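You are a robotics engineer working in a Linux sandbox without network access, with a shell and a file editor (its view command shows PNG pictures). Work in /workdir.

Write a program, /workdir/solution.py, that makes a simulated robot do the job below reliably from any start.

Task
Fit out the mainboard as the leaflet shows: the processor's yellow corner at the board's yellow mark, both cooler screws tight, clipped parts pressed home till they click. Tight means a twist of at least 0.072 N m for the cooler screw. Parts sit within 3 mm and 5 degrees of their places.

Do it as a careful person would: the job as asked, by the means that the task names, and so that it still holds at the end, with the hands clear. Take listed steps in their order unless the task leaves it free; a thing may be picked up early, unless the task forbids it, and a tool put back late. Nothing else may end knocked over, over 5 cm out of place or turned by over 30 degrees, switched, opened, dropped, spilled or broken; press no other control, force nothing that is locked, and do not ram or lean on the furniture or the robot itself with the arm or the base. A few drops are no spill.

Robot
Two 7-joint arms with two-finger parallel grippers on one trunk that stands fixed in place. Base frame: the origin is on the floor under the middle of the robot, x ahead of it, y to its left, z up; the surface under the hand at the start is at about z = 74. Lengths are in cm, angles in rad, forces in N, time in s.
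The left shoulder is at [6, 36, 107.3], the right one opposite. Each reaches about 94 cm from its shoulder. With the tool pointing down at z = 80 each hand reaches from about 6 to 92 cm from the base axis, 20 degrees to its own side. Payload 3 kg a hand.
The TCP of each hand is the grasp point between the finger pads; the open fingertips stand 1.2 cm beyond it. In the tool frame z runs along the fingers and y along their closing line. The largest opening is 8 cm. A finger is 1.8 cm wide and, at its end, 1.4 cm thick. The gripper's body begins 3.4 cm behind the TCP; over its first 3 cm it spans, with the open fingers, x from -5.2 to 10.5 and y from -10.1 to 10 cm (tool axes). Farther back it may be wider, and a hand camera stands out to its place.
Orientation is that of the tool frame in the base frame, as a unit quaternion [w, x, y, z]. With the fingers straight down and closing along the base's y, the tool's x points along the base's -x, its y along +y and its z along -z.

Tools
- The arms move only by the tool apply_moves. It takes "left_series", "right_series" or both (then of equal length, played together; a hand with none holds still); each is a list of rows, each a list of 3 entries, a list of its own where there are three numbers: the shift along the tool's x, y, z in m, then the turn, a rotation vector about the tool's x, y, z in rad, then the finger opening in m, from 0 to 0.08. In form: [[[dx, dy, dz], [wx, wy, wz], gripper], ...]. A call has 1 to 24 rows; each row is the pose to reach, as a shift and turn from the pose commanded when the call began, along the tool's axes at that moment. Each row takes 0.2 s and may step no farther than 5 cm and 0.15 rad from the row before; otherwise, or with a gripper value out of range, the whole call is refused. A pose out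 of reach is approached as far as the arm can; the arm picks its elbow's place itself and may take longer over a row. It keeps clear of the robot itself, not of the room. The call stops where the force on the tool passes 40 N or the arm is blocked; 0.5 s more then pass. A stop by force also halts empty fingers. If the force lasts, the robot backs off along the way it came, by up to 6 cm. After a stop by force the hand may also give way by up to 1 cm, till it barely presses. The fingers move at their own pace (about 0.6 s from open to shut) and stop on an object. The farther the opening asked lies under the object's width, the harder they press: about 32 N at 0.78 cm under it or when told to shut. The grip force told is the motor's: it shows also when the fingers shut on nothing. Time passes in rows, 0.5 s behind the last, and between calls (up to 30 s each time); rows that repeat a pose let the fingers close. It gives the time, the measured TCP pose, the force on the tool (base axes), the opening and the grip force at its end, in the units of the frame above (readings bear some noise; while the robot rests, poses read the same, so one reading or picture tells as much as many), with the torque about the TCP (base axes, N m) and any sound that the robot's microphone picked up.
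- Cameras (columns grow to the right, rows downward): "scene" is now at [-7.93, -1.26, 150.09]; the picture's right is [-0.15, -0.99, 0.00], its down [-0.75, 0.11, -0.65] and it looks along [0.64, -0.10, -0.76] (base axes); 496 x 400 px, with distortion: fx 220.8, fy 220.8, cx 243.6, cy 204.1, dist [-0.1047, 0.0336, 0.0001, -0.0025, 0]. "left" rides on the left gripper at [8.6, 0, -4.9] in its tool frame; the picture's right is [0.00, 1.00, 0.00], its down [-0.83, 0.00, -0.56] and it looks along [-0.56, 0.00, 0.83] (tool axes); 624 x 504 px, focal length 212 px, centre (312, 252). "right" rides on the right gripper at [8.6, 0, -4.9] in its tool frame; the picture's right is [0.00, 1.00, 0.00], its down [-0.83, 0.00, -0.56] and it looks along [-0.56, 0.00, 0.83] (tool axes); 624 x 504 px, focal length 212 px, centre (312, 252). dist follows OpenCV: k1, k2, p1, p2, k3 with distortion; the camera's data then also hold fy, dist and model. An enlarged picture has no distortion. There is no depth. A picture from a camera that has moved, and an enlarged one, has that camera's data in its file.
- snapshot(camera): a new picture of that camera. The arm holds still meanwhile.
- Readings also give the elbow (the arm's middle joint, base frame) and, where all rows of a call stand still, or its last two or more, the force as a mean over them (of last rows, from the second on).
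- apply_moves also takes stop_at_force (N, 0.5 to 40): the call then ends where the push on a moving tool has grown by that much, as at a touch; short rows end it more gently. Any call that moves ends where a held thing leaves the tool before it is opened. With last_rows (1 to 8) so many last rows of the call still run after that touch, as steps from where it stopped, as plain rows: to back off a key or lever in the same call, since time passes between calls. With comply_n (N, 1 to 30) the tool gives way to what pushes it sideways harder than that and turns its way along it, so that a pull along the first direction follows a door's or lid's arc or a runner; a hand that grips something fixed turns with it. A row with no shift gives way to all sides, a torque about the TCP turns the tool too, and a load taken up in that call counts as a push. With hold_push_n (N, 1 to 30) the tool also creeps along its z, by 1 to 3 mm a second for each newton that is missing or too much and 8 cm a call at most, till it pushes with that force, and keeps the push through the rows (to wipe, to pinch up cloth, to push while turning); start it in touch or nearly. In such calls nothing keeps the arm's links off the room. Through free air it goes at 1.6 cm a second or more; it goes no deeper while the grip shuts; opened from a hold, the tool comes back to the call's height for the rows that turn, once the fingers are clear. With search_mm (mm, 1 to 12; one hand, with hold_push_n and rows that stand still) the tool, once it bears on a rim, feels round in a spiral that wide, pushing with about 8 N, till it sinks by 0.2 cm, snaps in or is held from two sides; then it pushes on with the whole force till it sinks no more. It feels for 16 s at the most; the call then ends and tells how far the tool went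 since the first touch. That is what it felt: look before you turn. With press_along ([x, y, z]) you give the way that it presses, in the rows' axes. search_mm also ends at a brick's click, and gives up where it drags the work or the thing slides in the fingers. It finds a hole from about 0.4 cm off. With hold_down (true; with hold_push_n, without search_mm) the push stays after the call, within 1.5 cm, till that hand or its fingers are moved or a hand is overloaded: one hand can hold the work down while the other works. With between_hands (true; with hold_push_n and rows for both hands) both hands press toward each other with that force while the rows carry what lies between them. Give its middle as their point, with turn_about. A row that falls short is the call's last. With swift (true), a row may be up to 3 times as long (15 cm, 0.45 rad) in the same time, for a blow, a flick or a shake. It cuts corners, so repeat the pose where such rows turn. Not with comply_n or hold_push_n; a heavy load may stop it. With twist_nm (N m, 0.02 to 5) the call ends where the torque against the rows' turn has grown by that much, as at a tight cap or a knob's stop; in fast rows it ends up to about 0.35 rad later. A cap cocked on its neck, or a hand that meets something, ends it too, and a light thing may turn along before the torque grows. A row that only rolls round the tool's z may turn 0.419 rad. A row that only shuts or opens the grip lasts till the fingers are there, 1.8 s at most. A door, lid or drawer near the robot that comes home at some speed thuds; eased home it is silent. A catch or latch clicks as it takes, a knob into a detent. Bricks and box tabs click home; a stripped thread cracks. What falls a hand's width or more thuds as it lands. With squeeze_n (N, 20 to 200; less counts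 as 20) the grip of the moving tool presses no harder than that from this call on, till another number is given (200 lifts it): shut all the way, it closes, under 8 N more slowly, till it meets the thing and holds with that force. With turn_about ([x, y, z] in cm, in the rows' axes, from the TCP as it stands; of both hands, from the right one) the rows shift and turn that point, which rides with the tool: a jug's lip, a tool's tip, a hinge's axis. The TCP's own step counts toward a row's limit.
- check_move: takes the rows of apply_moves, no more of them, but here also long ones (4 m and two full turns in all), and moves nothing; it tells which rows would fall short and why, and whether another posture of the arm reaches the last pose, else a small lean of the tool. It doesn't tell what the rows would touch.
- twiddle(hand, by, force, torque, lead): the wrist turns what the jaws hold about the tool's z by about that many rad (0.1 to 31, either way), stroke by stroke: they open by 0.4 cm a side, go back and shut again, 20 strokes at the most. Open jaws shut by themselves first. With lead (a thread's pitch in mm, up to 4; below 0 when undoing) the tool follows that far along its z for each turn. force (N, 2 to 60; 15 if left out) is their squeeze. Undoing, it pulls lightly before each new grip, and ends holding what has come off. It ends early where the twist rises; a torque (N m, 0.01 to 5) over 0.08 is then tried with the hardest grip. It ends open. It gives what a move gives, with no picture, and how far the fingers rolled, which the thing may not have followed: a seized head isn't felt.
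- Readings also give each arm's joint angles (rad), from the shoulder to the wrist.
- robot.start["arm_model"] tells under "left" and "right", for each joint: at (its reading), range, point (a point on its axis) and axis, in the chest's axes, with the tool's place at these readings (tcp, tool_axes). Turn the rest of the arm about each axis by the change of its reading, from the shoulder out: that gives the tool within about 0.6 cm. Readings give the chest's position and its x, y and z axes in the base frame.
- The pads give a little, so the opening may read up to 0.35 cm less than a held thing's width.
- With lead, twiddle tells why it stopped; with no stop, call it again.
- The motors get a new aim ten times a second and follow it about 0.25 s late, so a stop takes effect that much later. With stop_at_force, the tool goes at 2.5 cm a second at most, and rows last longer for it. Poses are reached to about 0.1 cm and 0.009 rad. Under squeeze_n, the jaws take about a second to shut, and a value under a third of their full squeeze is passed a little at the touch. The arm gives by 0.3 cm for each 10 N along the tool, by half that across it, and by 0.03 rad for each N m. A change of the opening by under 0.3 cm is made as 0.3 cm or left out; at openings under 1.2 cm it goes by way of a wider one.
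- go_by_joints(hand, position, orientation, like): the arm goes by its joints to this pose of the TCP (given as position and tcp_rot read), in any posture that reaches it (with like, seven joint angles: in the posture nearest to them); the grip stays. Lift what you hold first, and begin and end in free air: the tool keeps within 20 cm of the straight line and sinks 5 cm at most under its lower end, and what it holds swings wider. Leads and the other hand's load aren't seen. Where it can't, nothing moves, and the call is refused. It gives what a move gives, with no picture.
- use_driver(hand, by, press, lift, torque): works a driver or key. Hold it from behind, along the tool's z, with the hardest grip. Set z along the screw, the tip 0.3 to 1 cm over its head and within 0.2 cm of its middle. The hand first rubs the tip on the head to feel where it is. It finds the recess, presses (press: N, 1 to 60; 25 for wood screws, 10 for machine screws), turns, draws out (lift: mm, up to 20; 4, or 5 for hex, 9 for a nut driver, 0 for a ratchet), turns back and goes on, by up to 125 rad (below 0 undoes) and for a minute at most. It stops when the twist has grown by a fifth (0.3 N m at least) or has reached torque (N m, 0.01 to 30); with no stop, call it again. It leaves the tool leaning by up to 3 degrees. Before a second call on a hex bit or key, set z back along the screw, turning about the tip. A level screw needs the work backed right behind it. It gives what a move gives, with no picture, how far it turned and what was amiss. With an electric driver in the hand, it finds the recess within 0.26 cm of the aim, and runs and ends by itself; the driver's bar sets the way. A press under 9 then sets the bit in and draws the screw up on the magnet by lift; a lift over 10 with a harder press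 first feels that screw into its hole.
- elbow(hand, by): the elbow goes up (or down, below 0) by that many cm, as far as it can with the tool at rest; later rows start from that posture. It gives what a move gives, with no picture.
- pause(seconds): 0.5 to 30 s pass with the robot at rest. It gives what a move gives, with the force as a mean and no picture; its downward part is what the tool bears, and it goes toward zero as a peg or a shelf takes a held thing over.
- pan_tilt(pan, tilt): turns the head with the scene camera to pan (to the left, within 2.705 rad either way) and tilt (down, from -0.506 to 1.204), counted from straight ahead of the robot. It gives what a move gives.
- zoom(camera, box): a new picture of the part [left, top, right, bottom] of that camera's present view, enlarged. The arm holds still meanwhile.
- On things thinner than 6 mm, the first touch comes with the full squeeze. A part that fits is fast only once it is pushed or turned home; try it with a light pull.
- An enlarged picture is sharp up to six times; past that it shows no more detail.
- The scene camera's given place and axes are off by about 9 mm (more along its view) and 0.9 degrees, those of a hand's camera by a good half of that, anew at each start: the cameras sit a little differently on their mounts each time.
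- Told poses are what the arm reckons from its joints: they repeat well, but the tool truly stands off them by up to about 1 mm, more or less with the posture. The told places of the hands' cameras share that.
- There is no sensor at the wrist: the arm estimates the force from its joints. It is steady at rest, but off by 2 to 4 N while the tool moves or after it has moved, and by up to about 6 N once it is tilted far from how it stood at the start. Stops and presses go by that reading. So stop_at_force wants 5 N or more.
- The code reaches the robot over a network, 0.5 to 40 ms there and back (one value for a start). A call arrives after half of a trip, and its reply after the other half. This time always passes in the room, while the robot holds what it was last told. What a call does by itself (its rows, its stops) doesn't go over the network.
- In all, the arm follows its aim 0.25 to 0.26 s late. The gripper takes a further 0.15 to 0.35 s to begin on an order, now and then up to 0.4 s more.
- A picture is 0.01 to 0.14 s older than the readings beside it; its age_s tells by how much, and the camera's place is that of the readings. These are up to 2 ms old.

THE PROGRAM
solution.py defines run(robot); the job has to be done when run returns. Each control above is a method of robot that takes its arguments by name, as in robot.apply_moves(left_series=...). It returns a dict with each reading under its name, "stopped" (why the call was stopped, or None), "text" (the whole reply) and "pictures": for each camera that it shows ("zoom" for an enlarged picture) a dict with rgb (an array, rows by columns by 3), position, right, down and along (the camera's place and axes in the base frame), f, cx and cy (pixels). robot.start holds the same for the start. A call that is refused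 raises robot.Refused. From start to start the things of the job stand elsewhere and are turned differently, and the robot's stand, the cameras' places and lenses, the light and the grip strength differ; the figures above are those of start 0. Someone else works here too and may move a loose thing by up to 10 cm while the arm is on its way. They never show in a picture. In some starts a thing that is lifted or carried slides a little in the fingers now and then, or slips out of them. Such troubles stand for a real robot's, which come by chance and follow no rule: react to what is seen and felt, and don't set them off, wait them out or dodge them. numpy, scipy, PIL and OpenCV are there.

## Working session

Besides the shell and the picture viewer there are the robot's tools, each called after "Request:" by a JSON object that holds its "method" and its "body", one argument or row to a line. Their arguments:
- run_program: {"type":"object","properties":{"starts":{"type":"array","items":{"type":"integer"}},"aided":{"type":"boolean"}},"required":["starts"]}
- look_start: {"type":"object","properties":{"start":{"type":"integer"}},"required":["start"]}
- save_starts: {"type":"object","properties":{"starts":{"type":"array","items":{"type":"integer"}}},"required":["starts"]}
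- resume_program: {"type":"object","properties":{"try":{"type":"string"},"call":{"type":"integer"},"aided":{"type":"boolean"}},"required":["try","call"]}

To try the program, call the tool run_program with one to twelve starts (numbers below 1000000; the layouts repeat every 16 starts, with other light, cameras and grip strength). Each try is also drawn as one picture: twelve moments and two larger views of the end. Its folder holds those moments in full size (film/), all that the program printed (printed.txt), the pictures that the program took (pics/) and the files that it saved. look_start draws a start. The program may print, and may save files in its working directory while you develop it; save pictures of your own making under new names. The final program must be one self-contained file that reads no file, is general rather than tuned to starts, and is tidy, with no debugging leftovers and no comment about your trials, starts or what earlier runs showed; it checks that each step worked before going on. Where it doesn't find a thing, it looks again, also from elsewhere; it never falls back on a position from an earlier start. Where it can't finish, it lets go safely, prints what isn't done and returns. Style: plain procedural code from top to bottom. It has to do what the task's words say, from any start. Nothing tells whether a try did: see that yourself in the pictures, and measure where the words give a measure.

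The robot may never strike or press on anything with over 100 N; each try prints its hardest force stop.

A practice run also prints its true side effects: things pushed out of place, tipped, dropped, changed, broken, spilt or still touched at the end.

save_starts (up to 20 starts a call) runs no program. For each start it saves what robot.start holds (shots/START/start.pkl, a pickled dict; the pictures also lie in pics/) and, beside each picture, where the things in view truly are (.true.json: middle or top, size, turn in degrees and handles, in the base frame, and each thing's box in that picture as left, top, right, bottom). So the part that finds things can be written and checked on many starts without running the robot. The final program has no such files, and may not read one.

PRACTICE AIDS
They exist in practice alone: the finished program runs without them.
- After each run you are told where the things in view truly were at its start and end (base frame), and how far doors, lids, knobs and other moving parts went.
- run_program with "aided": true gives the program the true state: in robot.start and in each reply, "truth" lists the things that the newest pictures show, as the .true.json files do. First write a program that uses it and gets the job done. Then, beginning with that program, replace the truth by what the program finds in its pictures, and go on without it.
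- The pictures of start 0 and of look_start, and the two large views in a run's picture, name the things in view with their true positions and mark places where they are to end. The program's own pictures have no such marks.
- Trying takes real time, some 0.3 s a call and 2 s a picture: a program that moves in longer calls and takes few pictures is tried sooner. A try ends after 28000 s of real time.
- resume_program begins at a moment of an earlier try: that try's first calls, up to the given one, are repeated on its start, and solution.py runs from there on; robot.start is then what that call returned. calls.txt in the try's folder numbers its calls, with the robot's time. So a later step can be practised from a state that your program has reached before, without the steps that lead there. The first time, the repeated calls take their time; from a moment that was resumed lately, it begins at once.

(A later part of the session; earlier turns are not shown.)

Request:
{"method": "run_program", "body": {
  "starts": [342,343,344,346,347,348,349,350]
}}

```text
start 342: the program ran to its end; ended at 1172 s after 802 calls; force stops 0; side effects: none; picture: runs/058_start342/film.png
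truly, at the start (base frame, cm): bare mainboard middle [51.4, -10.5, 76.1], turned -94.0 degrees; processor middle [48.6, 18.3, 75.7], turned -83.0 degrees; socket frame middle [32.2, 23.2, 74.4], turned 77.0 degrees; processor cooler middle [72.0, 20.0, 75.8], turned -75.0 degrees; tall regulator heat sink middle [62.9, 10.1, 75.1], turned 61.0 degrees; low regulator heat sink middle [46.6, 25.9, 74.7], turned -44.0 degrees; chipset heat sink middle [38.6, 10.5, 74.6], turned 8.0 degrees; drive heat sink middle [57.0, 26.0, 74.5], turned 141.0 degrees; cooler screw middle [58.1, 15.4, 74.4], turned -132.0 degrees; cooler fan middle [47.3, 36.2, 74.7], turned -27.0 degrees; memory stick middle [41.4, -39.5, 76.3], turned -177.0 degrees; memory stick middle [45.8, -39.3, 76.3], turned -177.0 degrees; video card middle [56.6, -48.5, 75.7], turned -20.0 degrees; network card middle [51.8, -39.5, 77.6], turned -87.0 degrees; cross screwdriver middle [71.6, -42.5, 84.1], turned -95.0 degrees; electric cross screwdriver middle [70.8, -50.8, 89.9], turned -95.0 degrees
truly, at the end (base frame, cm): bare mainboard middle [51.4, -10.5, 76.1], turned -94.0 degrees; processor middle [55.5, -9.4, 76.1], turned -95.0 degrees; socket frame middle [55.5, -9.3, 76.0], turned 176.0 degrees; processor cooler middle [55.5, -9.4, 78.1], turned -94.0 degrees; tall regulator heat sink middle [56.4, -2.2, 76.9], turned 86.0 degrees; low regulator heat sink middle [60.2, -9.7, 76.5], turned -94.0 degrees; chipset heat sink middle [44.0, -18.0, 76.4], turned 86.0 degrees; drive heat sink middle [50.2, -6.8, 76.3], turned 86.0 degrees; cooler screw middle [55.1, -14.1, 76.6], turned 110.0 degrees; cooler fan middle [55.5, -9.4, 80.1], turned -4.0 degrees; memory stick middle [53.7, -17.3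, 77.6], turned -94.0 degrees; memory stick middle [53.5, -19.7, 77.6], turned -94.0 degrees; video card middle [46.1, -8.6, 79.2], turned -94.0 degrees; network card middle [42.4, -4.4, 78.8], turned -94.0 degrees; electric cross screwdriver middle [70.7, -51.0, 89.9], turned -96.0 degrees; way bar (green end pushed in: it drives in; red: o middle [70.3, -50.9, 84.8], slid to 0.5 (shut -0.5, open 0.5)
truly, parts that move: way bar (green end pushed in: it drives in; red: o slides from -5 (shut) to 5 (open) mm: 5 at the start, 5 to 5 on the way, 5 at the end; electric cross screwdriver shaft turns from 0 (shut) to 360 (open) degrees: -4649.7 at the start, -4649.7 to -4649.7 on the way, -4649.7 at the end
All parts are fitted and both screws are tight.

start 343: the program ran to its end; ended at 1302 s after 887 calls; force stops 0; side effects: none; picture: runs/058_start343/film.png
truly, at the start (base frame, cm): bare mainboard middle [42.1, -12.3, 76.1], turned 177.0 degrees; processor middle [35.8, 4.7, 75.7], turned -94.0 degrees; socket frame middle [35.7, 13.5, 74.4], turned -88.0 degrees; processor cooler middle [70.2, 17.0, 75.8], turned -8.0 degrees; tall regulator heat sink middle [47.7, 31.8, 75.1], turned -64.0 degrees; low regulator heat sink middle [66.5, -21.0, 74.7], turned 59.0 degrees; chipset heat sink middle [41.3, 23.4, 74.6], turned -62.0 degrees; drive heat sink middle [61.6, -2.8, 74.5], turned 133.0 degrees; cooler screw middle [57.2, 11.3, 74.4], turned 92.0 degrees; cooler screw middle [49.6, 13.8, 74.4], turned -48.0 degrees; cooler fan middle [67.8, 28.1, 74.7], turned -128.0 degrees; memory stick middle [35.0, -43.8, 76.3], turned -179.0 degrees; memory stick middle [39.4, -43.7, 76.3], turned -179.0 degrees; video card middle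 [60.7, -34.6, 75.5], turned 52.0 degrees; network card middle [45.4, -44.2, 77.6], turned -89.0 degrees; cross screwdriver middle [67.2, -53.5, 84.1], turned -82.0 degrees
truly, at the end (base frame, cm): bare mainboard middle [42.0, -12.3, 76.1], turned 177.0 degrees; socket frame middle [43.2, -16.3, 76.0], turned 177.0 degrees; processor cooler middle [43.2, -16.4, 78.1], turned -3.0 degrees; tall regulator heat sink middle [50.4, -17.1, 76.9], turned -3.0 degrees; low regulator heat sink middle [42.9, -21.1, 76.5], turned -3.0 degrees; chipset heat sink middle [34.4, -5.0, 76.4], turned 177.0 degrees; drive heat sink middle [45.7, -11.1, 76.3], turned -3.0 degrees; cooler screw middle [38.5, -16.1, 76.6], turned 64.0 degrees; cooler screw middle [47.9, -16.6, 76.6], turned 46.0 degrees; cooler fan middle [43.2, -16.4, 80.1], turned 87.0 degrees; memory stick middle [35.3, -14.7, 77.6], turned 177.0 degrees; memory stick middle [32.9, -14.6, 77.6], turned 177.0 degrees; video card middle [43.8, -7.0, 79.2], turned 177.0 degrees; network card middle [48.0, -3.2, 78.8], turned 177.0 degrees; cross screwdriver middle [67.2, -53.5, 84.1], turned -82.0 degrees; electric cross screwdriver middle [68.7, -61.6, 89.9], turned -82.0 degrees
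Trying again: the chipset sink has slipped out of the fingers
All parts are fitted and both screws are tight.

start 344: the program ran to its end; ended at 1260 s after 862 calls; force stops 0; side effects: none; picture: runs/058_start344/film.png
truly, at the start (base frame, cm): bare mainboard middle [65.6, -0.7, 76.1], turned 0.0 degrees; processor middle [49.5, 20.0, 75.7], turned -114.0 degrees; socket frame middle [62.9, 38.3, 74.4], turned -15.0 degrees; processor cooler middle [68.8, 21.3, 75.8], turned -177.0 degrees; tall regulator heat sink middle [55.0, 35.4, 75.1], turned 25.0 degrees; low regulator heat sink middle [83.5, 25.7, 74.7], turned 54.0 degrees; chipset heat sink middle [47.6, 38.5, 74.6], turned -99.0 degrees; drive heat sink middle [43.0, 29.9, 74.5], turned 93.0 degrees; cooler screw middle [57.6, 24.0, 74.4], turned 167.0 degrees; cooler screw middle [50.8, 11.8, 74.4], turned 71.0 degrees; cooler fan middle [74.0, 35.6, 74.7], turned 27.0 degrees; memory stick middle [46.2, -28.7, 76.3], turned 177.0 degrees; memory stick middle [50.6, -29.0, 76.3], turned 177.0 degrees; video card middle [72.4, -17.6, 75.4], turned 150.0 degrees; network card middle [56.5, -29.9, 77.6], turned -93.0 degrees; processor rest middle [49.5, 20.0, 74.7], turned -114.0 degrees
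truly, at the end (base frame, cm): bare mainboard middle [65.5, -0.7, 76.1], turned 0.0 degrees; processor middle [64.2, 3.3, 76.1], turned 0.0 degrees; socket frame middle [64.1, 3.2, 76.0], turned 0.0 degrees; processor cooler middle [64.2, 3.2, 78.1], turned 180.0 degrees; tall regulator heat sink middle [56.9, 3.6, 76.9], turned 0.0 degrees; low regulator heat sink middle [64.1, 8.1, 76.5], turned 180.0 degrees; chipset heat sink middle [73.6, -7.5, 76.4], turned 0.0 degrees; drive heat sink middle [61.9, -2.1, 76.3], turned -180.0 degrees; cooler screw middle [68.8, 3.3, 76.6], turned -121.0 degrees; cooler screw middle [59.4, 3.3, 76.6], turned 51.0 degrees; cooler fan middle [64.2, 3.2, 80.1], turned 90.0 degrees; memory stick middle [72.1, 2.1, 77.6], turned 0.0 degrees; memory stick middle [74.5, 2.1, 77.6], turned 0.0 degrees; video card middle [64.1, -6.1, 79.2], turned 0.0 degrees; network card middle [60.1, -10.1, 78.8], turned 0.0 degrees; electric cross screwdriver middle [74.8, -51.5, 89.9], turned -96.0 degrees
Trying again: the frame is no longer where it was
All parts are fitted and both screws are tight.

start 346: the program ran to its end; ended at 1376 s after 941 calls; force stops 0; side effects: none; picture: runs/058_start346/film.png
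truly, at the start (base frame, cm): bare mainboard middle [52.6, -13.8, 76.1], turned 6.0 degrees; processor middle [41.2, 6.2, 75.7], turned -101.0 degrees; socket frame middle [42.5, 20.2, 74.4], turned -64.0 degrees; processor cooler middle [67.3, 18.9, 75.8], turned 0.0 degrees; tall regulator heat sink middle [56.9, 37.3, 75.1], turned -135.0 degrees; low regulator heat sink middle [31.4, 5.2, 74.7], turned 120.0 degrees; chipset heat sink middle [69.9, 30.1, 74.6], turned -73.0 degrees; drive heat sink middle [65.2, 4.6, 74.5], turned -104.0 degrees; cooler screw middle [52.4, 11.2, 74.4], turned 122.0 degrees; cooler fan middle [53.0, 27.0, 74.7], turned -135.0 degrees; memory stick middle [34.6, -42.4, 76.3], turned -177.0 degrees; memory stick middle [39.0, -42.2, 76.3], turned -177.0 degrees; video card middle [50.8, -48.0, 77.4], turned -179.0 degrees; network card middle [45.0, -42.2, 77.6], turned -87.0 degrees; screw block middle [50.3, 4.5, 74.7], turned 0.0 degrees; processor rest middle [41.2, 6.2, 74.7], turned -101.0 degrees
truly, at the end (base frame, cm): bare mainboard middle [52.6, -13.7, 76.1], turned 6.0 degrees; processor middle [50.8, -9.8, 76.1], turned 6.0 degrees; socket frame middle [50.8, -9.8, 76.0], turned -84.0 degrees; processor cooler middle [50.8, -9.9, 78.1], turned -174.0 degrees; tall regulator heat sink middle [43.6, -10.2, 76.9], turned 6.0 degrees; low regulator heat sink middle [50.3, -5.1, 76.5], turned -174.0 degrees; chipset heat sink middle [61.2, -19.7, 76.4], turned -174.0 degrees; drive heat sink middle [49.1, -15.5, 76.3], turned -174.0 degrees; cooler screw middle [55.5, -9.4, 76.6], turned 48.0 degrees; cooler screw middle [46.1, -10.3, 76.6], turned 49.0 degrees; cooler fan middle [50.8, -9.9, 80.1], turned 6.0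 degrees; memory stick middle [58.9, -10.3, 77.6], turned 6.0 degrees; memory stick middle [61.3, -10.0, 77.6], turned 6.0 degrees; video card middle [51.6, -19.2, 79.2], turned 6.0 degrees; network card middle [48.1, -23.6, 78.8], turned 6.0 degrees; electric cross screwdriver middle [72.3, -58.3, 89.9], turned -101.0 degrees
truly, parts that move: way bar (green end pushed in: it drives in; red: o slides from -5 (shut) to 5 (open) mm: 5 at the start, 5 to 5 on the way, 5 at the end
Trying again: the drive sink has slipped out of the fingers
Trying again: the video card is no longer where it was
All parts are fitted and both screws are tight.

start 347: the program ran to its end; ended at 1502 s after 1068 calls; force stops 0; side effects: none; picture: runs/058_start347/film.png
truly, at the start (base frame, cm): bare mainboard middle [67.1, -3.1, 76.1], turned -175.0 degrees; processor middle [57.5, 15.6, 75.7], turned -57.0 degrees; socket frame middle [78.8, 27.7, 74.4], turned -153.0 degrees; processor cooler middle [90.8, 27.3, 75.8], turned -155.0 degrees; tall regulator heat sink middle [54.3, 25.6, 75.1], turned 36.0 degrees; low regulator heat sink middle [85.7, 35.8, 74.7], turned 162.0 degrees; chipset heat sink middle [55.8, 39.1, 74.6], turned -66.0 degrees; drive heat sink middle [69.9, 39.9, 74.5], turned 55.0 degrees; cooler screw middle [64.6, 21.4, 74.4], turned 4.0 degrees; cooler fan middle [83.9, 44.3, 74.7], turned 100.0 degrees; memory stick middle [61.5, -30.6, 76.3], turned 177.0 degrees; memory stick middle [65.9, -30.8, 76.3], turned 177.0 degrees; video card middle [72.4, -18.9, 75.1], turned 1.0 degrees; network card middle [71.8, -31.7, 77.6], turned -93.0 degrees; processor rest middle [57.5, 15.6, 74.7], turned -57.0 degrees; card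 holder middle [71.8, -32.2, 75.4], turned -93.0 degrees
truly, at the end (base frame, cm): bare mainboard middle [67.1, -3.0, 76.1], turned -175.0 degrees; processor middle [68.8, -6.9, 76.1], turned -175.0 degrees; socket frame middle [68.8, -6.9, 76.0], turned -85.0 degrees; processor cooler middle [68.8, -6.9, 78.1], turned -175.0 degrees; tall regulator heat sink middle [76.0, -6.7, 76.9], turned -175.0 degrees; low regulator heat sink middle [69.2, -11.7, 76.5], turned -175.0 degrees; chipset heat sink middle [58.5, 3.1, 76.4], turned 5.0 degrees; drive heat sink middle [70.6, -1.3, 76.3], turned 5.0 degrees; cooler screw middle [73.5, -6.5, 76.6], turned -124.0 degrees; cooler fan middle [68.8, -6.9, 80.1], turned 95.0 degrees; memory stick middle [60.8, -6.4, 77.6], turned -175.0 degrees; memory stick middle [58.4, -6.6, 77.6], turned -175.0 degrees; video card middle [68.1, 2.4, 79.2], turned -175.0 degrees; network card middle [71.7, 6.8, 78.8], turned -175.0 degrees; card holder middle [71.8, -32.2, 75.4], turned -93.0 degrees
truly, parts that move: way bar (green end pushed in: it drives in; red: o slides from -5 (shut) to 5 (open) mm: 5 at the start, 5 to 5 on the way, 5 at the end
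Trying again: the tall sink is no longer where it was
Trying again: the drive sink has slipped out of the fingers
Trying again: the drive sink has slipped out of the fingers
All parts are fitted and both screws are tight.

start 348: the program ran to its end; ended at 1246 s after 839 calls; force stops 0; side effects: none; picture: runs/058_start348/film.png
truly, at the start (base frame, cm): bare mainboard middle [60.3, -15.0, 76.1], turned -94.0 degrees; processor middle [48.8, 9.1, 75.7], turned -61.0 degrees; socket frame middle [50.8, 20.6, 74.4], turned -131.0 degrees; processor cooler middle [69.2, 19.2, 75.8], turned 119.0 degrees; tall regulator heat sink middle [84.3, 12.6, 75.1], turned -67.0 degrees; low regulator heat sink middle [56.9, 30.6, 74.7], turned -69.0 degrees; chipset heat sink middle [48.1, 37.2, 74.6], turned -32.0 degrees; drive heat sink middle [43.6, -10.6, 74.5], turned 53.0 degrees; cooler screw middle [78.9, -6.9, 74.4], turned 146.0 degrees; cooler screw middle [48.4, 0.4, 74.4], turned -54.0 degrees; cooler fan middle [78.5, 32.4, 74.7], turned 107.0 degrees; memory stick middle [46.8, -39.0, 76.3], turned 180.0 degrees; memory stick middle [51.2, -39.0, 76.3], turned 180.0 degrees; video card middle [71.1, -34.3, 75.5], turned 72.0 degrees; network card middle [57.1, -39.5, 77.6], turned -90.0 degrees; card holder middle [57.2, -40.0, 75.4], turned -90.0 degrees
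truly, at the end (base frame, cm): bare mainboard middle [60.3, -15.0, 76.1], turned -94.0 degrees; processor middle [64.4, -13.8, 76.1], turned -94.0 degrees; socket frame middle [64.4, -13.8, 76.0], turned 176.0 degrees; processor cooler middle [64.4, -13.9, 78.1], turned 86.0 degrees; tall regulator heat sink middle [65.2, -6.7, 76.9], turned -94.0 degrees; low regulator heat sink middle [69.1, -14.2, 76.5], turned -94.0 degrees; chipset heat sink middle [53.0, -22.5, 76.4], turned -94.0 degrees; drive heat sink middle [59.1, -11.3, 76.3], turned 86.0 degrees; cooler screw middle [64.0, -18.6, 76.6], turned 155.0 degrees; cooler screw middle [64.7, -9.2, 76.6], turned 138.0 degrees; cooler fan middle [64.4, -13.9, 80.1], turned -4.0 degrees; memory stick middle [62.6, -21.8, 77.6], turned -94.0 degrees; memory stick middle [62.5, -24.2, 77.6], turned -94.0 degrees; video card middle [55.0, -13.2, 79.2], turned -94.0 degrees; network card middle [51.2, -9.0, 78.8], turned -94.0 degrees; card holder middle [57.2, -40.0, 75.4], turned -90.0 degrees
All parts are fitted and both screws are tight.

start 349: the program ran to its end; ended at 1228 s after 853 calls; force stops 0; side effects: none; picture: runs/058_start349/film.png
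truly, at the start (base frame, cm): bare mainboard middle [64.4, -10.0, 76.1], turned 5.0 degrees; processor middle [55.6, 9.1, 75.7], turned -89.0 degrees; socket frame middle [67.9, 39.5, 74.4], turned -68.0 degrees; processor cooler middle [79.5, 15.5, 75.8], turned 21.0 degrees; tall regulator heat sink middle [60.2, 24.2, 75.1], turned -8.0 degrees; low regulator heat sink middle [78.7, 33.4, 74.7], turned 159.0 degrees; chipset heat sink middle [52.9, 21.0, 74.6], turned -46.0 degrees; drive heat sink middle [67.0, 18.4, 74.5], turned -93.0 degrees; cooler screw middle [58.2, 16.1, 74.4], turned 84.0 degrees; cooler screw middle [61.5, 17.7, 74.4], turned 105.0 degrees; cooler fan middle [54.6, 37.3, 74.7], turned 28.0 degrees; memory stick middle [50.1, -35.6, 76.3], turned -178.0 degrees; memory stick middle [54.5, -35.4, 76.3], turned -178.0 degrees; video card middle [74.6, -32.3, 75.5], turned 51.0 degrees; network card middle [60.5, -35.7, 77.6], turned -88.0 degrees; card holder middle [60.6, -36.2, 75.4], turned -88.0 degrees
truly, at the end (base frame, cm): bare mainboard middle [64.3, -10.0, 76.1], turned 5.0 degrees; processor middle [62.6, -6.1, 76.1], turned 5.0 degrees; socket frame middle [62.6, -6.1, 76.0], turned -85.0 degrees; processor cooler middle [62.6, -6.2, 78.1], turned -175.0 degrees; tall regulator heat sink middle [55.4, -6.4, 76.9], turned 5.0 degrees; low regulator heat sink middle [62.2, -1.4, 76.5], turned 5.0 degrees; chipset heat sink middle [72.9, -16.1, 76.4], turned -175.0 degrees; drive heat sink middle [60.9, -11.7, 76.3], turned -175.0 degrees; cooler screw middle [57.9, -6.6, 76.6], turned 67.0 degrees; cooler fan middle [62.6, -6.2, 80.1], turned -85.0 degrees; memory stick middle [70.7, -6.7, 77.6], turned 5.0 degrees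; memory stick middle [73.1, -6.5, 77.6], turned 5.0 degrees; video card middle [63.3, -15.5, 79.2], turned 5.0 degrees; network card middle [59.7, -19.8, 78.8], turned 5.0 degrees; card holder middle [60.5, -36.2, 75.4], turned -88.0 degrees; electric cross screwdriver middle [88.1, -50.1, 89.9], turned -91.0 degrees
Trying again: the frame is no longer where it was
All parts are fitted and both screws are tight.

start 350: the program ran to its end; ended at 5298 s after 3189 calls; force stops 2, the hardest at 56 N; side effects: mb rest on the floor; mb screws was pushed out of place; picture: runs/058_start350/film.png
truly, at the start (base frame, cm): bare mainboard middle [64.3, -2.9, 76.1], turned -88.0 degrees; processor middle [54.0, 15.0, 75.7], turned -89.0 degrees; socket frame middle [48.8, 26.8, 74.4], turned 57.0 degrees; processor cooler middle [89.8, 25.7, 75.8], turned 73.0 degrees; tall regulator heat sink middle [49.1, 46.5, 75.1], turned 150.0 degrees; low regulator heat sink middle [84.7, 43.1, 74.7], turned 9.0 degrees; chipset heat sink middle [66.8, 22.8, 74.6], turned 177.0 degrees; drive heat sink middle [64.4, 41.4, 74.5], turned 114.0 degrees; cooler screw middle [56.6, 21.0, 74.4], turned -78.0 degrees; cooler screw middle [75.3, 18.0, 74.4], turned -37.0 degrees; cooler fan middle [74.6, 39.1, 74.7], turned 40.0 degrees; memory stick middle [53.1, -33.2, 76.3], turned -167.0 degrees; memory stick middle [57.3, -32.2, 76.3], turned -167.0 degrees; video card middle [70.7, -29.5, 78.0], turned -77.0 degrees; network card middle [63.3, -31.4, 77.6], turned -77.0 degrees; screw block middle [65.3, 14.5, 74.7], turned 0.0 degrees
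truly, at the end (base frame, cm): bare mainboard middle [57.8, 45.0, 76.1], turned -30.0 degrees; processor middle [58.6, 49.2, 76.1], turned -30.0 degrees; socket frame middle [58.6, 49.2, 76.0], turned 60.0 degrees; processor cooler middle [58.6, 49.2, 78.1], turned 150.0 degrees; tall regulator heat sink middle [52.6, 53.1, 76.9], turned 150.0 degrees; low regulator heat sink middle [61.0, 53.3, 76.5], turned 150.0 degrees; chipset heat sink middle [61.3, 35.1, 76.4], turned -30.0 degrees; drive heat sink middle [54.0, 45.6, 76.3], turned 150.0 degrees; cooler screw middle [62.7, 46.8, 76.6], turned -153.0 degrees; cooler fan middle [58.6, 49.2, 80.1], turned 60.0 degrees; memory stick middle [63.7, 30.4, 75.8], turned -43.0 degrees; memory stick middle [61.5, -8.2, 74.3], turned 102.0 degrees; video card middle [82.0, 30.9, 78.3], turned -49.0 degrees; network card middle [74.2, 28.2, 77.9], turned -49.0 degrees; screw block middle [47.2, 55.4, 74.7], turned 60.0 degrees; electric cross screwdriver middle [89.7, -47.9, 89.9], turned -69.0 degrees
Trying again: the memory 1 has slipped out of the fingers
Trying again: the memory 1 has slipped out of the fingers
Trying again: the memory 1 is not to be seen
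Trying again: the memory 1 is not to be seen
Trying again: the memory 1 is not to be seen
Trying again: the fingers did not get hold of the memory 1
Trying again: the left hand is held up
Trying again: the memory 2 has slipped out of the fingers
Trying again: the memory 2 is not to be seen
Trying again: the memory 2 is not to be seen
Trying again: the memory 2 is not to be seen
Trying again: the memory 2 is not to be seen
Trying again: the fingers met something
Trying again: the fingers met something
Trying again: the memory 2 is not to be seen
Trying again: the memory 2 is not to be seen
Trying again: the memory 2 is not to be seen
Trying again: the memory 2 is not to be seen
Trying again: the memory 2 is not to be seen
Trying again: the memory 2 is not to be seen
Trying again: the memory 2 is not to be seen
Trying again: the memory 2 is not to be seen
Trying again: the memory 2 is not to be seen
Giving up: the memory 2 could not be fitted
Not done: memory 2 not fitted, network card not fitted, video card not fitted
```

```bash
cd /workdir; ls runs/058_start350/film; ls runs/058_start350/pics | wc -l; cat runs/058_start350/printed.txt | head -40; cat dev/pv.py; wc -l src/*
```

```text
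00_0s.png
01_125s.png
02_241s.png
03_576s.png
04_881s.png
05_1340s.png
06_1832s.png
07_2637s.png
08_3080s.png
09_3783s.png
10_4414s.png
11_5298s.png
1698
Trying again: the memory 1 has slipped out of the fingers
Trying again: the memory 1 has slipped out of the fingers
Trying again: the memory 1 is not to be seen
Trying again: the memory 1 is not to be seen
Trying again: the memory 1 is not to be seen
Trying again: the fingers did not get hold of the memory 1
Trying again: the left hand is held up
Trying again: the memory 2 has slipped out of the fingers
Trying again: the memory 2 is not to be seen
Trying again: the memory 2 is not to be seen
Trying again: the memory 2 is not to be seen
Trying again: the memory 2 is not to be seen
Trying again: the fingers met something
Trying again: the fingers met something
Trying again: the memory 2 is not to be seen
Trying again: the memory 2 is not to be seen
Trying again: the memory 2 is not to be seen
Trying again: the memory 2 is not to be seen
Trying again: the memory 2 is not to be seen
Trying again: the memory 2 is not to be seen
Trying again: the memory 2 is not to be seen
Trying again: the memory 2 is not to be seen
Trying again: the memory 2 is not to be seen
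Giving up: the memory 2 could not be fitted
Not done: memory 2 not fitted, network card not fitted, video card not fitted
# pv.py run from to cols scale : montage of the saved pictures by picture number
import sys,glob,cv2,numpy as np,json,os
run,a,b=sys.argv[1],int(sys.argv[2]),int(sys.argv[3]);cols=int(sys.argv[4]);sc=float(sys.argv[5])
fs=sorted(((int(os.path.basename(f).split('_')[0]),f) for f in glob.glob(f'/workdir/runs/{run}*/pics/*zoom.png')))
ims=[]
for n,f in fs:
    if a<=n<=b:
        im=cv2.resize(cv2.imread(f),(int(624*sc),int(504*sc)),interpolation=cv2.INTER_AREA);im=(255*(im/255.)**.75).astype(np.uint8);cv2.putText(im,str(n),(4,16),0,.5,(0,255,255),2);ims.append(im)
ims+=[ims[0]*0]*(-len(ims)%cols)
cv2.imwrite('/tmp/a.png',np.vstack([np.hstack(ims[i:i+cols]) for i in range(0,len(ims),cols)]));print(len(ims),fs[-1][0])
    92 src/a_base.py
   225 src/b_models.py
    69 src/c1_arm.py
    65 src/c2_clear.py
   258 src/c_move.py
   383 src/d_see.py
    68 src/e_look.py
   265 src/f_find.py
   230 src/f_locate.py
   399 src/g_plan.py
   227 src/h_hold.py
   291 src/i_fit.py
   108 src/j_screws.py
    52 src/k_run.py
  2732 total
```

View /workdir/runs/058_start350/film.png

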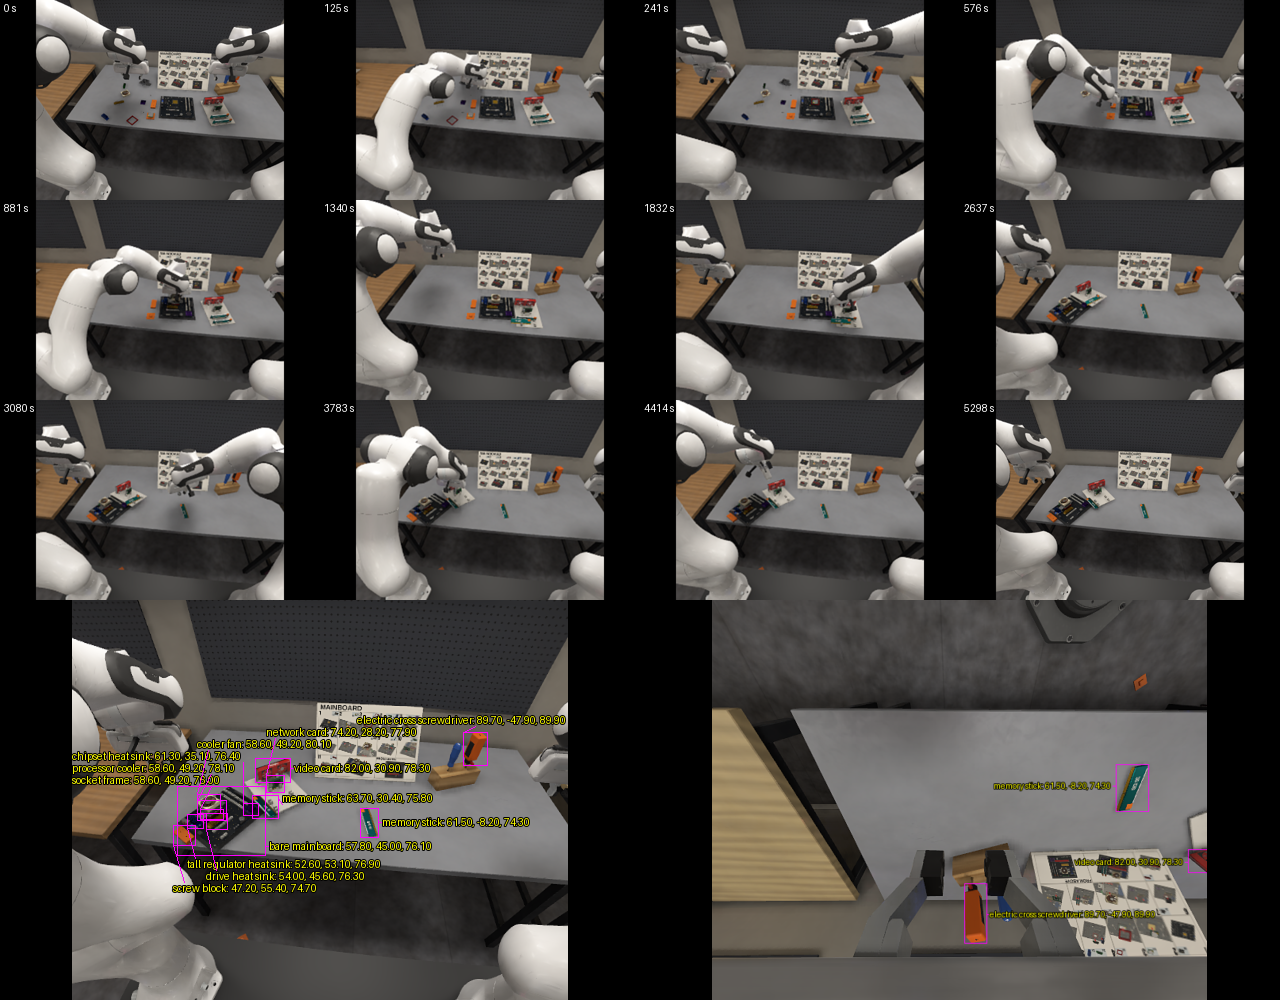

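```bash
cd /workdir && awk '$2>1000 && $2<2700' runs/058_start350/calls.txt | awk '{printf "%s:%d:%s ", $1,$2,substr($4,1,1)}' | fold -w 220; ls runs/058_start350/pics | head -8
```

```text
689:1003:a 690:1004:p 691:1004:z 692:1012:a 693:1015:a 694:1017:a 695:1018:p 696:1018:z 697:1019:a 698:1020:p 699:1021:a 700:1022:p 701:1023:a 702:1024:a 703:1025:a 704:1026:p 705:1026:a 706:1027:p 707:1028:a 708:1029:p 
709:1031:a 710:1033:a 711:1034:p 712:1034:z 713:1036:a 714:1038:p 715:1040:a 716:1042:a 717:1043:p 718:1043:z 719:1045:a 720:1047:a 721:1048:p 722:1048:z 723:1051:a 724:1052:p 725:1052:z 726:1063:a 727:1065:a 728:1066:p 
729:1066:z 730:1070:a 731:1071:p 732:1071:z 733:1075:a 734:1076:p 735:1076:z 736:1079:a 737:1080:p 738:1080:z 739:1084:a 740:1085:p 741:1085:z 742:1089:a 743:1090:p 744:1090:z 745:1094:a 746:1095:p 747:1095:z 748:1099:a 
749:1100:p 750:1100:z 751:1103:a 752:1104:p 753:1104:z 754:1108:a 755:1109:p 756:1109:z 757:1112:a 758:1115:a 759:1118:a 760:1121:a 761:1124:a 762:1127:a 763:1128:a 764:1129:p 765:1131:a 766:1136:a 767:1137:a 768:1138:a 
769:1141:a 770:1144:a 771:1146:a 772:1149:a 773:1151:g 774:1153:a 775:1154:p 776:1154:z 777:1158:a 778:1159:p 779:1159:z 780:1161:a 781:1164:a 782:1167:a 783:1170:a 784:1173:a 785:1174:e 786:1177:a 787:1178:a 788:1179:p 
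789:1181:a 790:1183:a 791:1185:a 792:1188:a 793:1190:a 794:1193:a 795:1196:a 796:1198:g 797:1200:a 798:1201:p 799:1201:z 800:1205:a 801:1206:p 802:1206:z 803:1209:a 804:1212:a 805:1212:z 806:1215:a 807:1215:z 808:1216:a 
809:1216:z 810:1219:a 811:1221:a 812:1221:z 813:1223:a 814:1223:z 815:1225:a 816:1225:z 817:1229:a 818:1229:z 819:1231:a 820:1231:z 821:1233:a 822:1233:z 823:1243:a 824:1245:a 825:1248:a 826:1249:g 827:1251:a 828:1252:p 
829:1252:z 830:1254:a 831:1256:a 832:1257:p 833:1257:z 834:1260:a 835:1261:p 836:1261:z 837:1271:a 838:1274:a 839:1275:p 840:1275:z 841:1278:a 842:1279:p 843:1279:z 844:1283:a 845:1284:p 846:1284:z 847:1288:a 848:1289:p 
849:1289:z 850:1293:a 851:1294:p 852:1294:z 853:1297:a 854:1298:p 855:1298:z 856:1302:a 857:1303:p 858:1303:z 859:1307:a 860:1308:p 861:1308:z 862:1312:a 863:1313:p 864:1313:z 865:1316:a 866:1317:p 867:1317:z 868:1321:a 
869:1324:a 870:1324:z 871:1326:a 872:1326:z 873:1328:a 874:1328:z 875:1329:g 876:1332:a 877:1334:g 878:1336:a 879:1336:z 880:1338:a 881:1338:z 882:1340:a 883:1340:z 884:1343:a 885:1343:z 886:1345:a 887:1345:z 888:1347:a 
889:1347:z 890:1366:g 891:1368:a 892:1371:a 893:1374:a 894:1376:a 895:1377:p 896:1377:z 897:1381:a 898:1382:p 899:1382:z 900:1384:g 901:1387:a 902:1388:p 903:1388:z 904:1392:a 905:1393:p 906:1393:z 907:1397:a 908:1398:p 
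909:1398:z 910:1402:a 911:1403:p 912:1403:z 913:1405:a 914:1407:a 915:1408:p 916:1408:z 917:1412:a 918:1413:p 919:1413:z 920:1416:a 921:1417:a 922:1418:p 923:1418:z 924:1422:a 925:1423:p 926:1423:z 927:1426:a 928:1428:a 
929:1429:p 930:1429:z 931:1431:a 932:1433:a 933:1434:p 934:1434:z 935:1437:a 936:1438:p 937:1438:z 938:1448:a 939:1451:a 940:1452:p 941:1452:z 942:1455:a 943:1456:p 944:1456:z 945:1459:g 946:1461:a 947:1463:a 948:1464:p 
949:1464:z 950:1467:a 951:1468:p 952:1468:z 953:1471:a 954:1473:a 955:1474:p 956:1474:z 957:1478:a 958:1479:p 959:1479:z 960:1483:a 961:1484:p 962:1484:z 963:1487:a 964:1488:p 965:1488:z 966:1492:a 967:1493:p 968:1493:z 
969:1497:a 970:1498:p 971:1498:z 972:1501:a 973:1504:a 974:1504:z 975:1506:a 976:1506:z 977:1508:a 978:1508:z 979:1511:a 980:1513:g 981:1515:a 982:1515:z 983:1517:a 984:1517:z 985:1519:a 986:1519:z 987:1522:a 988:1522:z 
989:1524:a 990:1524:z 991:1526:a 992:1526:z 993:1546:g 994:1548:a 995:1551:a 996:1554:a 997:1556:a 998:1557:p 999:1557:z 1000:1561:a 1001:1562:p 1002:1562:z 1003:1565:g 1004:1568:a 1005:1569:p 1006:1569:z 1007:1573:a 100
8:1574:p 1009:1574:z 1010:1578:a 1011:1579:p 1012:1579:z 1013:1582:a 1014:1583:p 1015:1583:z 1016:1587:a 1017:1588:p 1018:1588:z 1019:1592:a 1020:1593:p 1021:1593:z 1022:1596:a 1023:1597:a 1024:1598:p 1025:1598:z 1026:16
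02:a 1027:1603:p 1028:1603:z 1029:1606:a 1030:1608:a 1031:1609:p 1032:1609:z 1033:1611:a 1034:1613:a 1035:1614:p 1036:1614:z 1037:1616:a 1038:1617:p 1039:1617:z 1040:1628:a 1041:1630:a 1042:1631:p 1043:1631:z 1044:1635:a
 1045:1636:p 1046:1636:z 1047:1638:g 1048:1640:a 1049:1642:a 1050:1643:p 1051:1643:z 1052:1647:a 1053:1648:p 1054:1648:z 1055:1651:a 1056:1653:a 1057:1654:p 1058:1654:z 1059:1657:a 1060:1658:p 1061:1658:z 1062:1662:a 106
3:1663:p 1064:1663:z 1065:1667:a 1066:1668:p 1067:1668:z 1068:1672:a 1069:1673:p 1070:1673:z 1071:1676:a 1072:1677:p 1073:1677:z 1074:1681:a 1075:1683:a 1076:1683:z 1077:1686:a 1078:1686:z 1079:1687:a 1080:1687:z 1081:16
90:a 1082:1692:g 1083:1694:a 1084:1694:z 1085:1696:a 1086:1696:z 1087:1698:a 1088:1698:z 1089:1701:a 1090:1701:z 1091:1703:a 1092:1703:z 1093:1705:a 1094:1705:z 1095:1725:g 1096:1727:a 1097:1730:a 1098:1732:a 1099:1735:a
 1100:1736:p 1101:1736:z 1102:1738:g 1103:1741:a 1104:1742:p 1105:1742:z 1106:1745:a 1107:1747:a 1108:1748:p 1109:1748:z 1110:1752:a 1111:1753:p 1112:1753:z 1113:1757:a 1114:1758:p 1115:1758:z 1116:1762:a 1117:1763:p 111
8:1763:z 1119:1766:a 1120:1768:a 1121:1769:p 1122:1769:z 1123:1772:a 1124:1773:p 1125:1773:z 1126:1777:a 1127:1778:p 1128:1778:z 1129:1782:a 1130:1783:p 1131:1783:z 1132:1786:a 1133:1788:a 1134:1789:p 1135:1789:z 1136:17
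91:g 1137:1793:a 1138:1795:a 1139:1796:p 1140:1796:z 1141:1799:a 1142:1800:p 1143:1800:z 1144:1810:a 1145:1812:a 1146:1813:p 1147:1813:z 1148:1817:a 1149:1818:p 1150:1818:z 1151:1820:a 1152:1822:a 1153:1823:p 1154:1823:z
 1155:1827:a 1156:1828:p 1157:1828:z 1158:1832:a 1159:1833:p 1160:1833:z 1161:1836:a 1162:1837:p 1163:1837:z 1164:1841:a 1165:1842:p 1166:1842:z 1167:1846:a 1168:1847:p 1169:1847:z 1170:1849:a 1171:1851:a 1172:1852:p 117
3:1852:z 1174:1856:a 1175:1857:p 1176:1857:z 1177:1868:a 1178:1870:a 1179:1873:a 1180:1875:g 1181:1878:a 1182:1880:g 1183:1883:a 1184:1886:a 1185:1887:p 1186:1887:z 1187:1888:a 1188:1889:p 1189:1890:a 1190:1891:a 1191:18
93:a 1192:1894:a 1193:1895:a 1194:1898:a 1195:1900:a 1196:1903:a 1197:1906:a 1198:1908:a 1199:1909:p 1200:1909:z 1201:1913:a 1202:1914:p 1203:1914:z 1204:1917:g 1205:1919:a 1206:1922:a 1207:1922:z 1208:1924:a 1209:1924:z
 1210:1926:a 1211:1926:z 1212:1929:a 1213:1931:a 1214:1931:z 1215:1933:a 1216:1933:z 1217:1935:a 1218:1935:z 1219:1938:a 1220:1938:z 1221:1940:a 1222:1940:z 1223:1942:a 1224:1942:z 1225:1952:a 1226:1954:a 1227:1956:a 122
8:1958:a 1229:1959:p 1230:1959:z 1231:1961:g 1232:1963:a 1233:1965:a 1234:1966:p 1235:1966:z 1236:1969:a 1237:1970:p 1238:1970:z 1239:1980:a 1240:1982:a 1241:1983:p 1242:1983:z 1243:1987:a 1244:1988:p 1245:1988:z 1246:19
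91:a 1247:1994:a 1248:1995:p 1249:1995:z 1250:1996:a 1251:1997:p 1252:1998:a 1253:2000:a 1254:2001:a 1255:2002:p 1256:2002:z 1257:2005:a 1258:2007:a 1259:2008:p 1260:2008:z 1261:2008:z 1262:2009:a 1263:2010:p 1264:2012:a
 1265:2013:a 1266:2014:a 1267:2014:a 1268:2015:a 1269:2016:a 1270:2016:a 1271:2017:a 1272:2018:a 1273:2018:a 1274:2019:a 1275:2020:a 1276:2021:a 1277:2022:p 1278:2022:z 1279:2022:z 1280:2023:a 1281:2024:p 1282:2024:a 128
3:2025:p 1284:2028:a 1285:2033:a 1286:2034:a 1287:2035:a 1288:2036:a 1289:2036:a 1290:2037:a 1291:2038:a 1292:2038:a 1293:2039:a 1294:2040:a 1295:2041:a 1296:2041:a 1297:2043:a 1298:2043:a 1299:2047:a 1300:2050:a 1301:20
51:p 1302:2051:z 1303:2053:a 1304:2056:a 1305:2058:a 1306:2060:g 1307:2064:a 1308:2067:a 1309:2070:a 1310:2070:a 1311:2071:p 1312:2073:a 1313:2074:a 1314:2074:a 1315:2075:a 1316:2076:a 1317:2076:a 1318:2077:a 1319:2078:a
 1320:2079:a 1321:2083:a 1322:2086:a 1323:2088:g 1324:2090:a 1325:2093:a 1326:2094:p 1327:2094:z 1328:2098:a 1329:2099:p 1330:2099:z 1331:2101:g 1332:2104:a 1333:2107:a 1334:2107:z 1335:2108:a 1336:2108:z 1337:2110:a 133
8:2110:z 1339:2113:a 1340:2115:a 1341:2115:z 1342:2117:a 1343:2117:z 1344:2119:a 1345:2119:z 1346:2122:a 1347:2122:z 1348:2124:a 1349:2124:z 1350:2126:a 1351:2126:z 1352:2135:g 1353:2138:a 1354:2140:a 1355:2143:a 1356:21
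44:p 1357:2144:z 1358:2146:a 1359:2148:a 1360:2149:p 1361:2149:z 1362:2152:a 1363:2153:p 1364:2153:z 1365:2164:a 1366:2166:a 1367:2167:p 1368:2167:z 1369:2171:a 1370:2172:p 1371:2172:z 1372:2174:g 1373:2177:a 1374:2178:p
 1375:2178:z 1376:2182:a 1377:2183:p 1378:2183:z 1379:2187:a 1380:2188:p 1381:2188:z 1382:2189:a 1383:2190:p 1384:2190:z 1385:2194:a 1386:2195:p 1387:2195:z 1388:2199:a 1389:2200:p 1390:2200:z 1391:2204:a 1392:2205:p 139
3:2205:z 1394:2217:a 1395:2220:a 1396:2223:a 1397:2225:g 1398:2228:a 1399:2229:g 1400:2233:a 1401:2235:a 1402:2236:p 1403:2236:z 1404:2237:a 1405:2238:p 1406:2240:a 1407:2242:a 1408:2244:a 1409:2245:p 1410:2245:z 1411:22
48:a 1412:2251:a 1413:2252:a 1414:2253:p 1415:2253:z 1416:2255:a 1417:2256:p 1418:2257:a 1419:2258:a 1420:2259:a 1421:2260:a 1422:2262:a 1423:2265:a 1424:2266:p 1425:2266:z 1426:2270:a 1427:2271:p 1428:2271:z 1429:2274:a
 1430:2276:a 1431:2278:a 1432:2278:z 1433:2280:a 1434:2280:z 1435:2282:a 1436:2282:z 1437:2285:a 1438:2287:a 1439:2287:z 1440:2289:a 1441:2289:z 1442:2291:a 1443:2291:z 1444:2294:a 1445:2294:z 1446:2296:a 1447:2296:z 144
8:2298:g 1449:2300:a 1450:2300:z 1451:2308:a 1452:2311:a 1453:2312:p 1454:2312:z 1455:2315:a 1456:2316:p 1457:2316:z 1458:2319:a 1459:2320:p 1460:2320:z 1461:2333:a 1462:2334:p 1463:2334:z 1464:2337:a 1465:2338:p 1466:23
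38:z 1467:2340:a 1468:2342:a 1469:2344:a 1470:2345:p 1471:2345:z 1472:2346:a 1473:2347:p 1474:2349:a 1475:2349:a 1476:2350:p 1477:2351:a 1478:2352:p 1479:2353:a 1480:2354:p 1481:2354:a 1482:2355:p 1483:2356:a 1484:2358:a
 1485:2359:p 1486:2359:z 1487:2362:a 1488:2364:a 1489:2367:a 1490:2368:p 1491:2368:z 1492:2368:z 1493:2371:a 1494:2373:a 1495:2374:p 1496:2374:z 1497:2374:z 1498:2375:a 1499:2376:p 1500:2376:z 1501:2376:z 1502:2378:a 150
3:2380:p 1504:2382:a 1505:2385:a 1506:2388:a 1507:2391:a 1508:2393:a 1509:2394:p 1510:2394:z 1511:2396:a 1512:2398:a 1513:2399:p 1514:2399:z 1515:2402:a 1516:2403:p 1517:2403:z 1518:2412:a 1519:2413:p 1520:2413:z 1521:24
17:a 1522:2418:p 1523:2418:z 1524:2420:e 1525:2423:a 1526:2424:p 1527:2424:z 1528:2428:a 1529:2429:p 1530:2429:z 1531:2431:e 1532:2434:a 1533:2435:p 1534:2435:z 1535:2439:a 1536:2440:p 1537:2440:z 1538:2443:a 1539:2444:p
 1540:2445:z 1541:2448:a 1542:2449:p 1543:2449:z 1544:2452:a 1545:2454:a 1546:2455:p 1547:2455:z 1548:2458:a 1549:2461:a 1550:2461:z 1551:2462:a 1552:2462:z 1553:2464:a 1554:2464:z 1555:2468:a 1556:2470:a 1557:2470:z 155
8:2472:a 1559:2472:z 1560:2474:a 1561:2474:z 1562:2477:a 1563:2477:z 1564:2479:a 1565:2479:z 1566:2481:a 1567:2481:z 1568:2500:a 1569:2503:a 1570:2504:p 1571:2504:z 1572:2507:a 1573:2508:p 1574:2508:z 1575:2512:a 1576:25
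13:p 1577:2513:z 1578:2517:a 1579:2518:p 1580:2518:z 1581:2522:a 1582:2523:p 1583:2523:z 1584:2527:a 1585:2528:p 1586:2528:z 1587:2530:a 1588:2532:a 1589:2533:p 1590:2533:z 1591:2537:a 1592:2538:p 1593:2538:z 1594:2541:a
 1595:2543:a 1596:2544:p 1597:2544:z 1598:2547:a 1599:2548:p 1600:2548:z 1601:2552:a 1602:2554:a 1603:2556:g 1604:2559:a 1605:2561:a 1606:2562:p 1607:2562:z 1608:2564:a 1609:2566:a 1610:2567:p 1611:2567:z 1612:2570:a 161
3:2571:p 1614:2571:z 1615:2579:a 1616:2581:a 1617:2582:p 1618:2582:z 1619:2586:a 1620:2587:p 1621:2587:z 1622:2589:e 1623:2592:a 1624:2593:p 1625:2593:z 1626:2597:a 1627:2598:p 1628:2598:z 1629:2600:e 1630:2603:a 1631:26
04:p 1632:2604:z 1633:2608:a 1634:2609:p 1635:2609:z 1636:2613:a 1637:2614:p 1638:2614:z 1639:2617:a 1640:2618:p 1641:2618:z 1642:2621:a 1643:2623:a 1644:2624:p 1645:2624:z 1646:2627:a 1647:2630:a 1648:2630:z 1649:2632:a
 1650:2632:z 1651:2634:a 1652:2634:z 1653:2637:a 1654:2638:a 1655:2638:z 1656:2641:a 1657:2641:z 1658:2642:g 1659:2644:a 1660:2644:z 1661:2647:a 1662:2647:z 1663:2649:a 1664:2649:z 1665:2651:a 1666:2651:z 1667:2667:a 166
8:2670:a 1669:2671:g 1670:2675:a 1671:2678:a 1672:2679:p 1673:2679:z 1674:2683:a 1675:2684:p 1676:2684:z 1677:2686:e 1678:2688:a 1679:2690:a 1680:2691:p 1681:2691:z 1682:2695:a 1683:2696:p 1684:2696:z 1685:2698:g 000_left.json
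000_left.png
000_right.json
000_right.png
000_scene.json
000_scene.png
004_zoom.json
004_zoom.png
```

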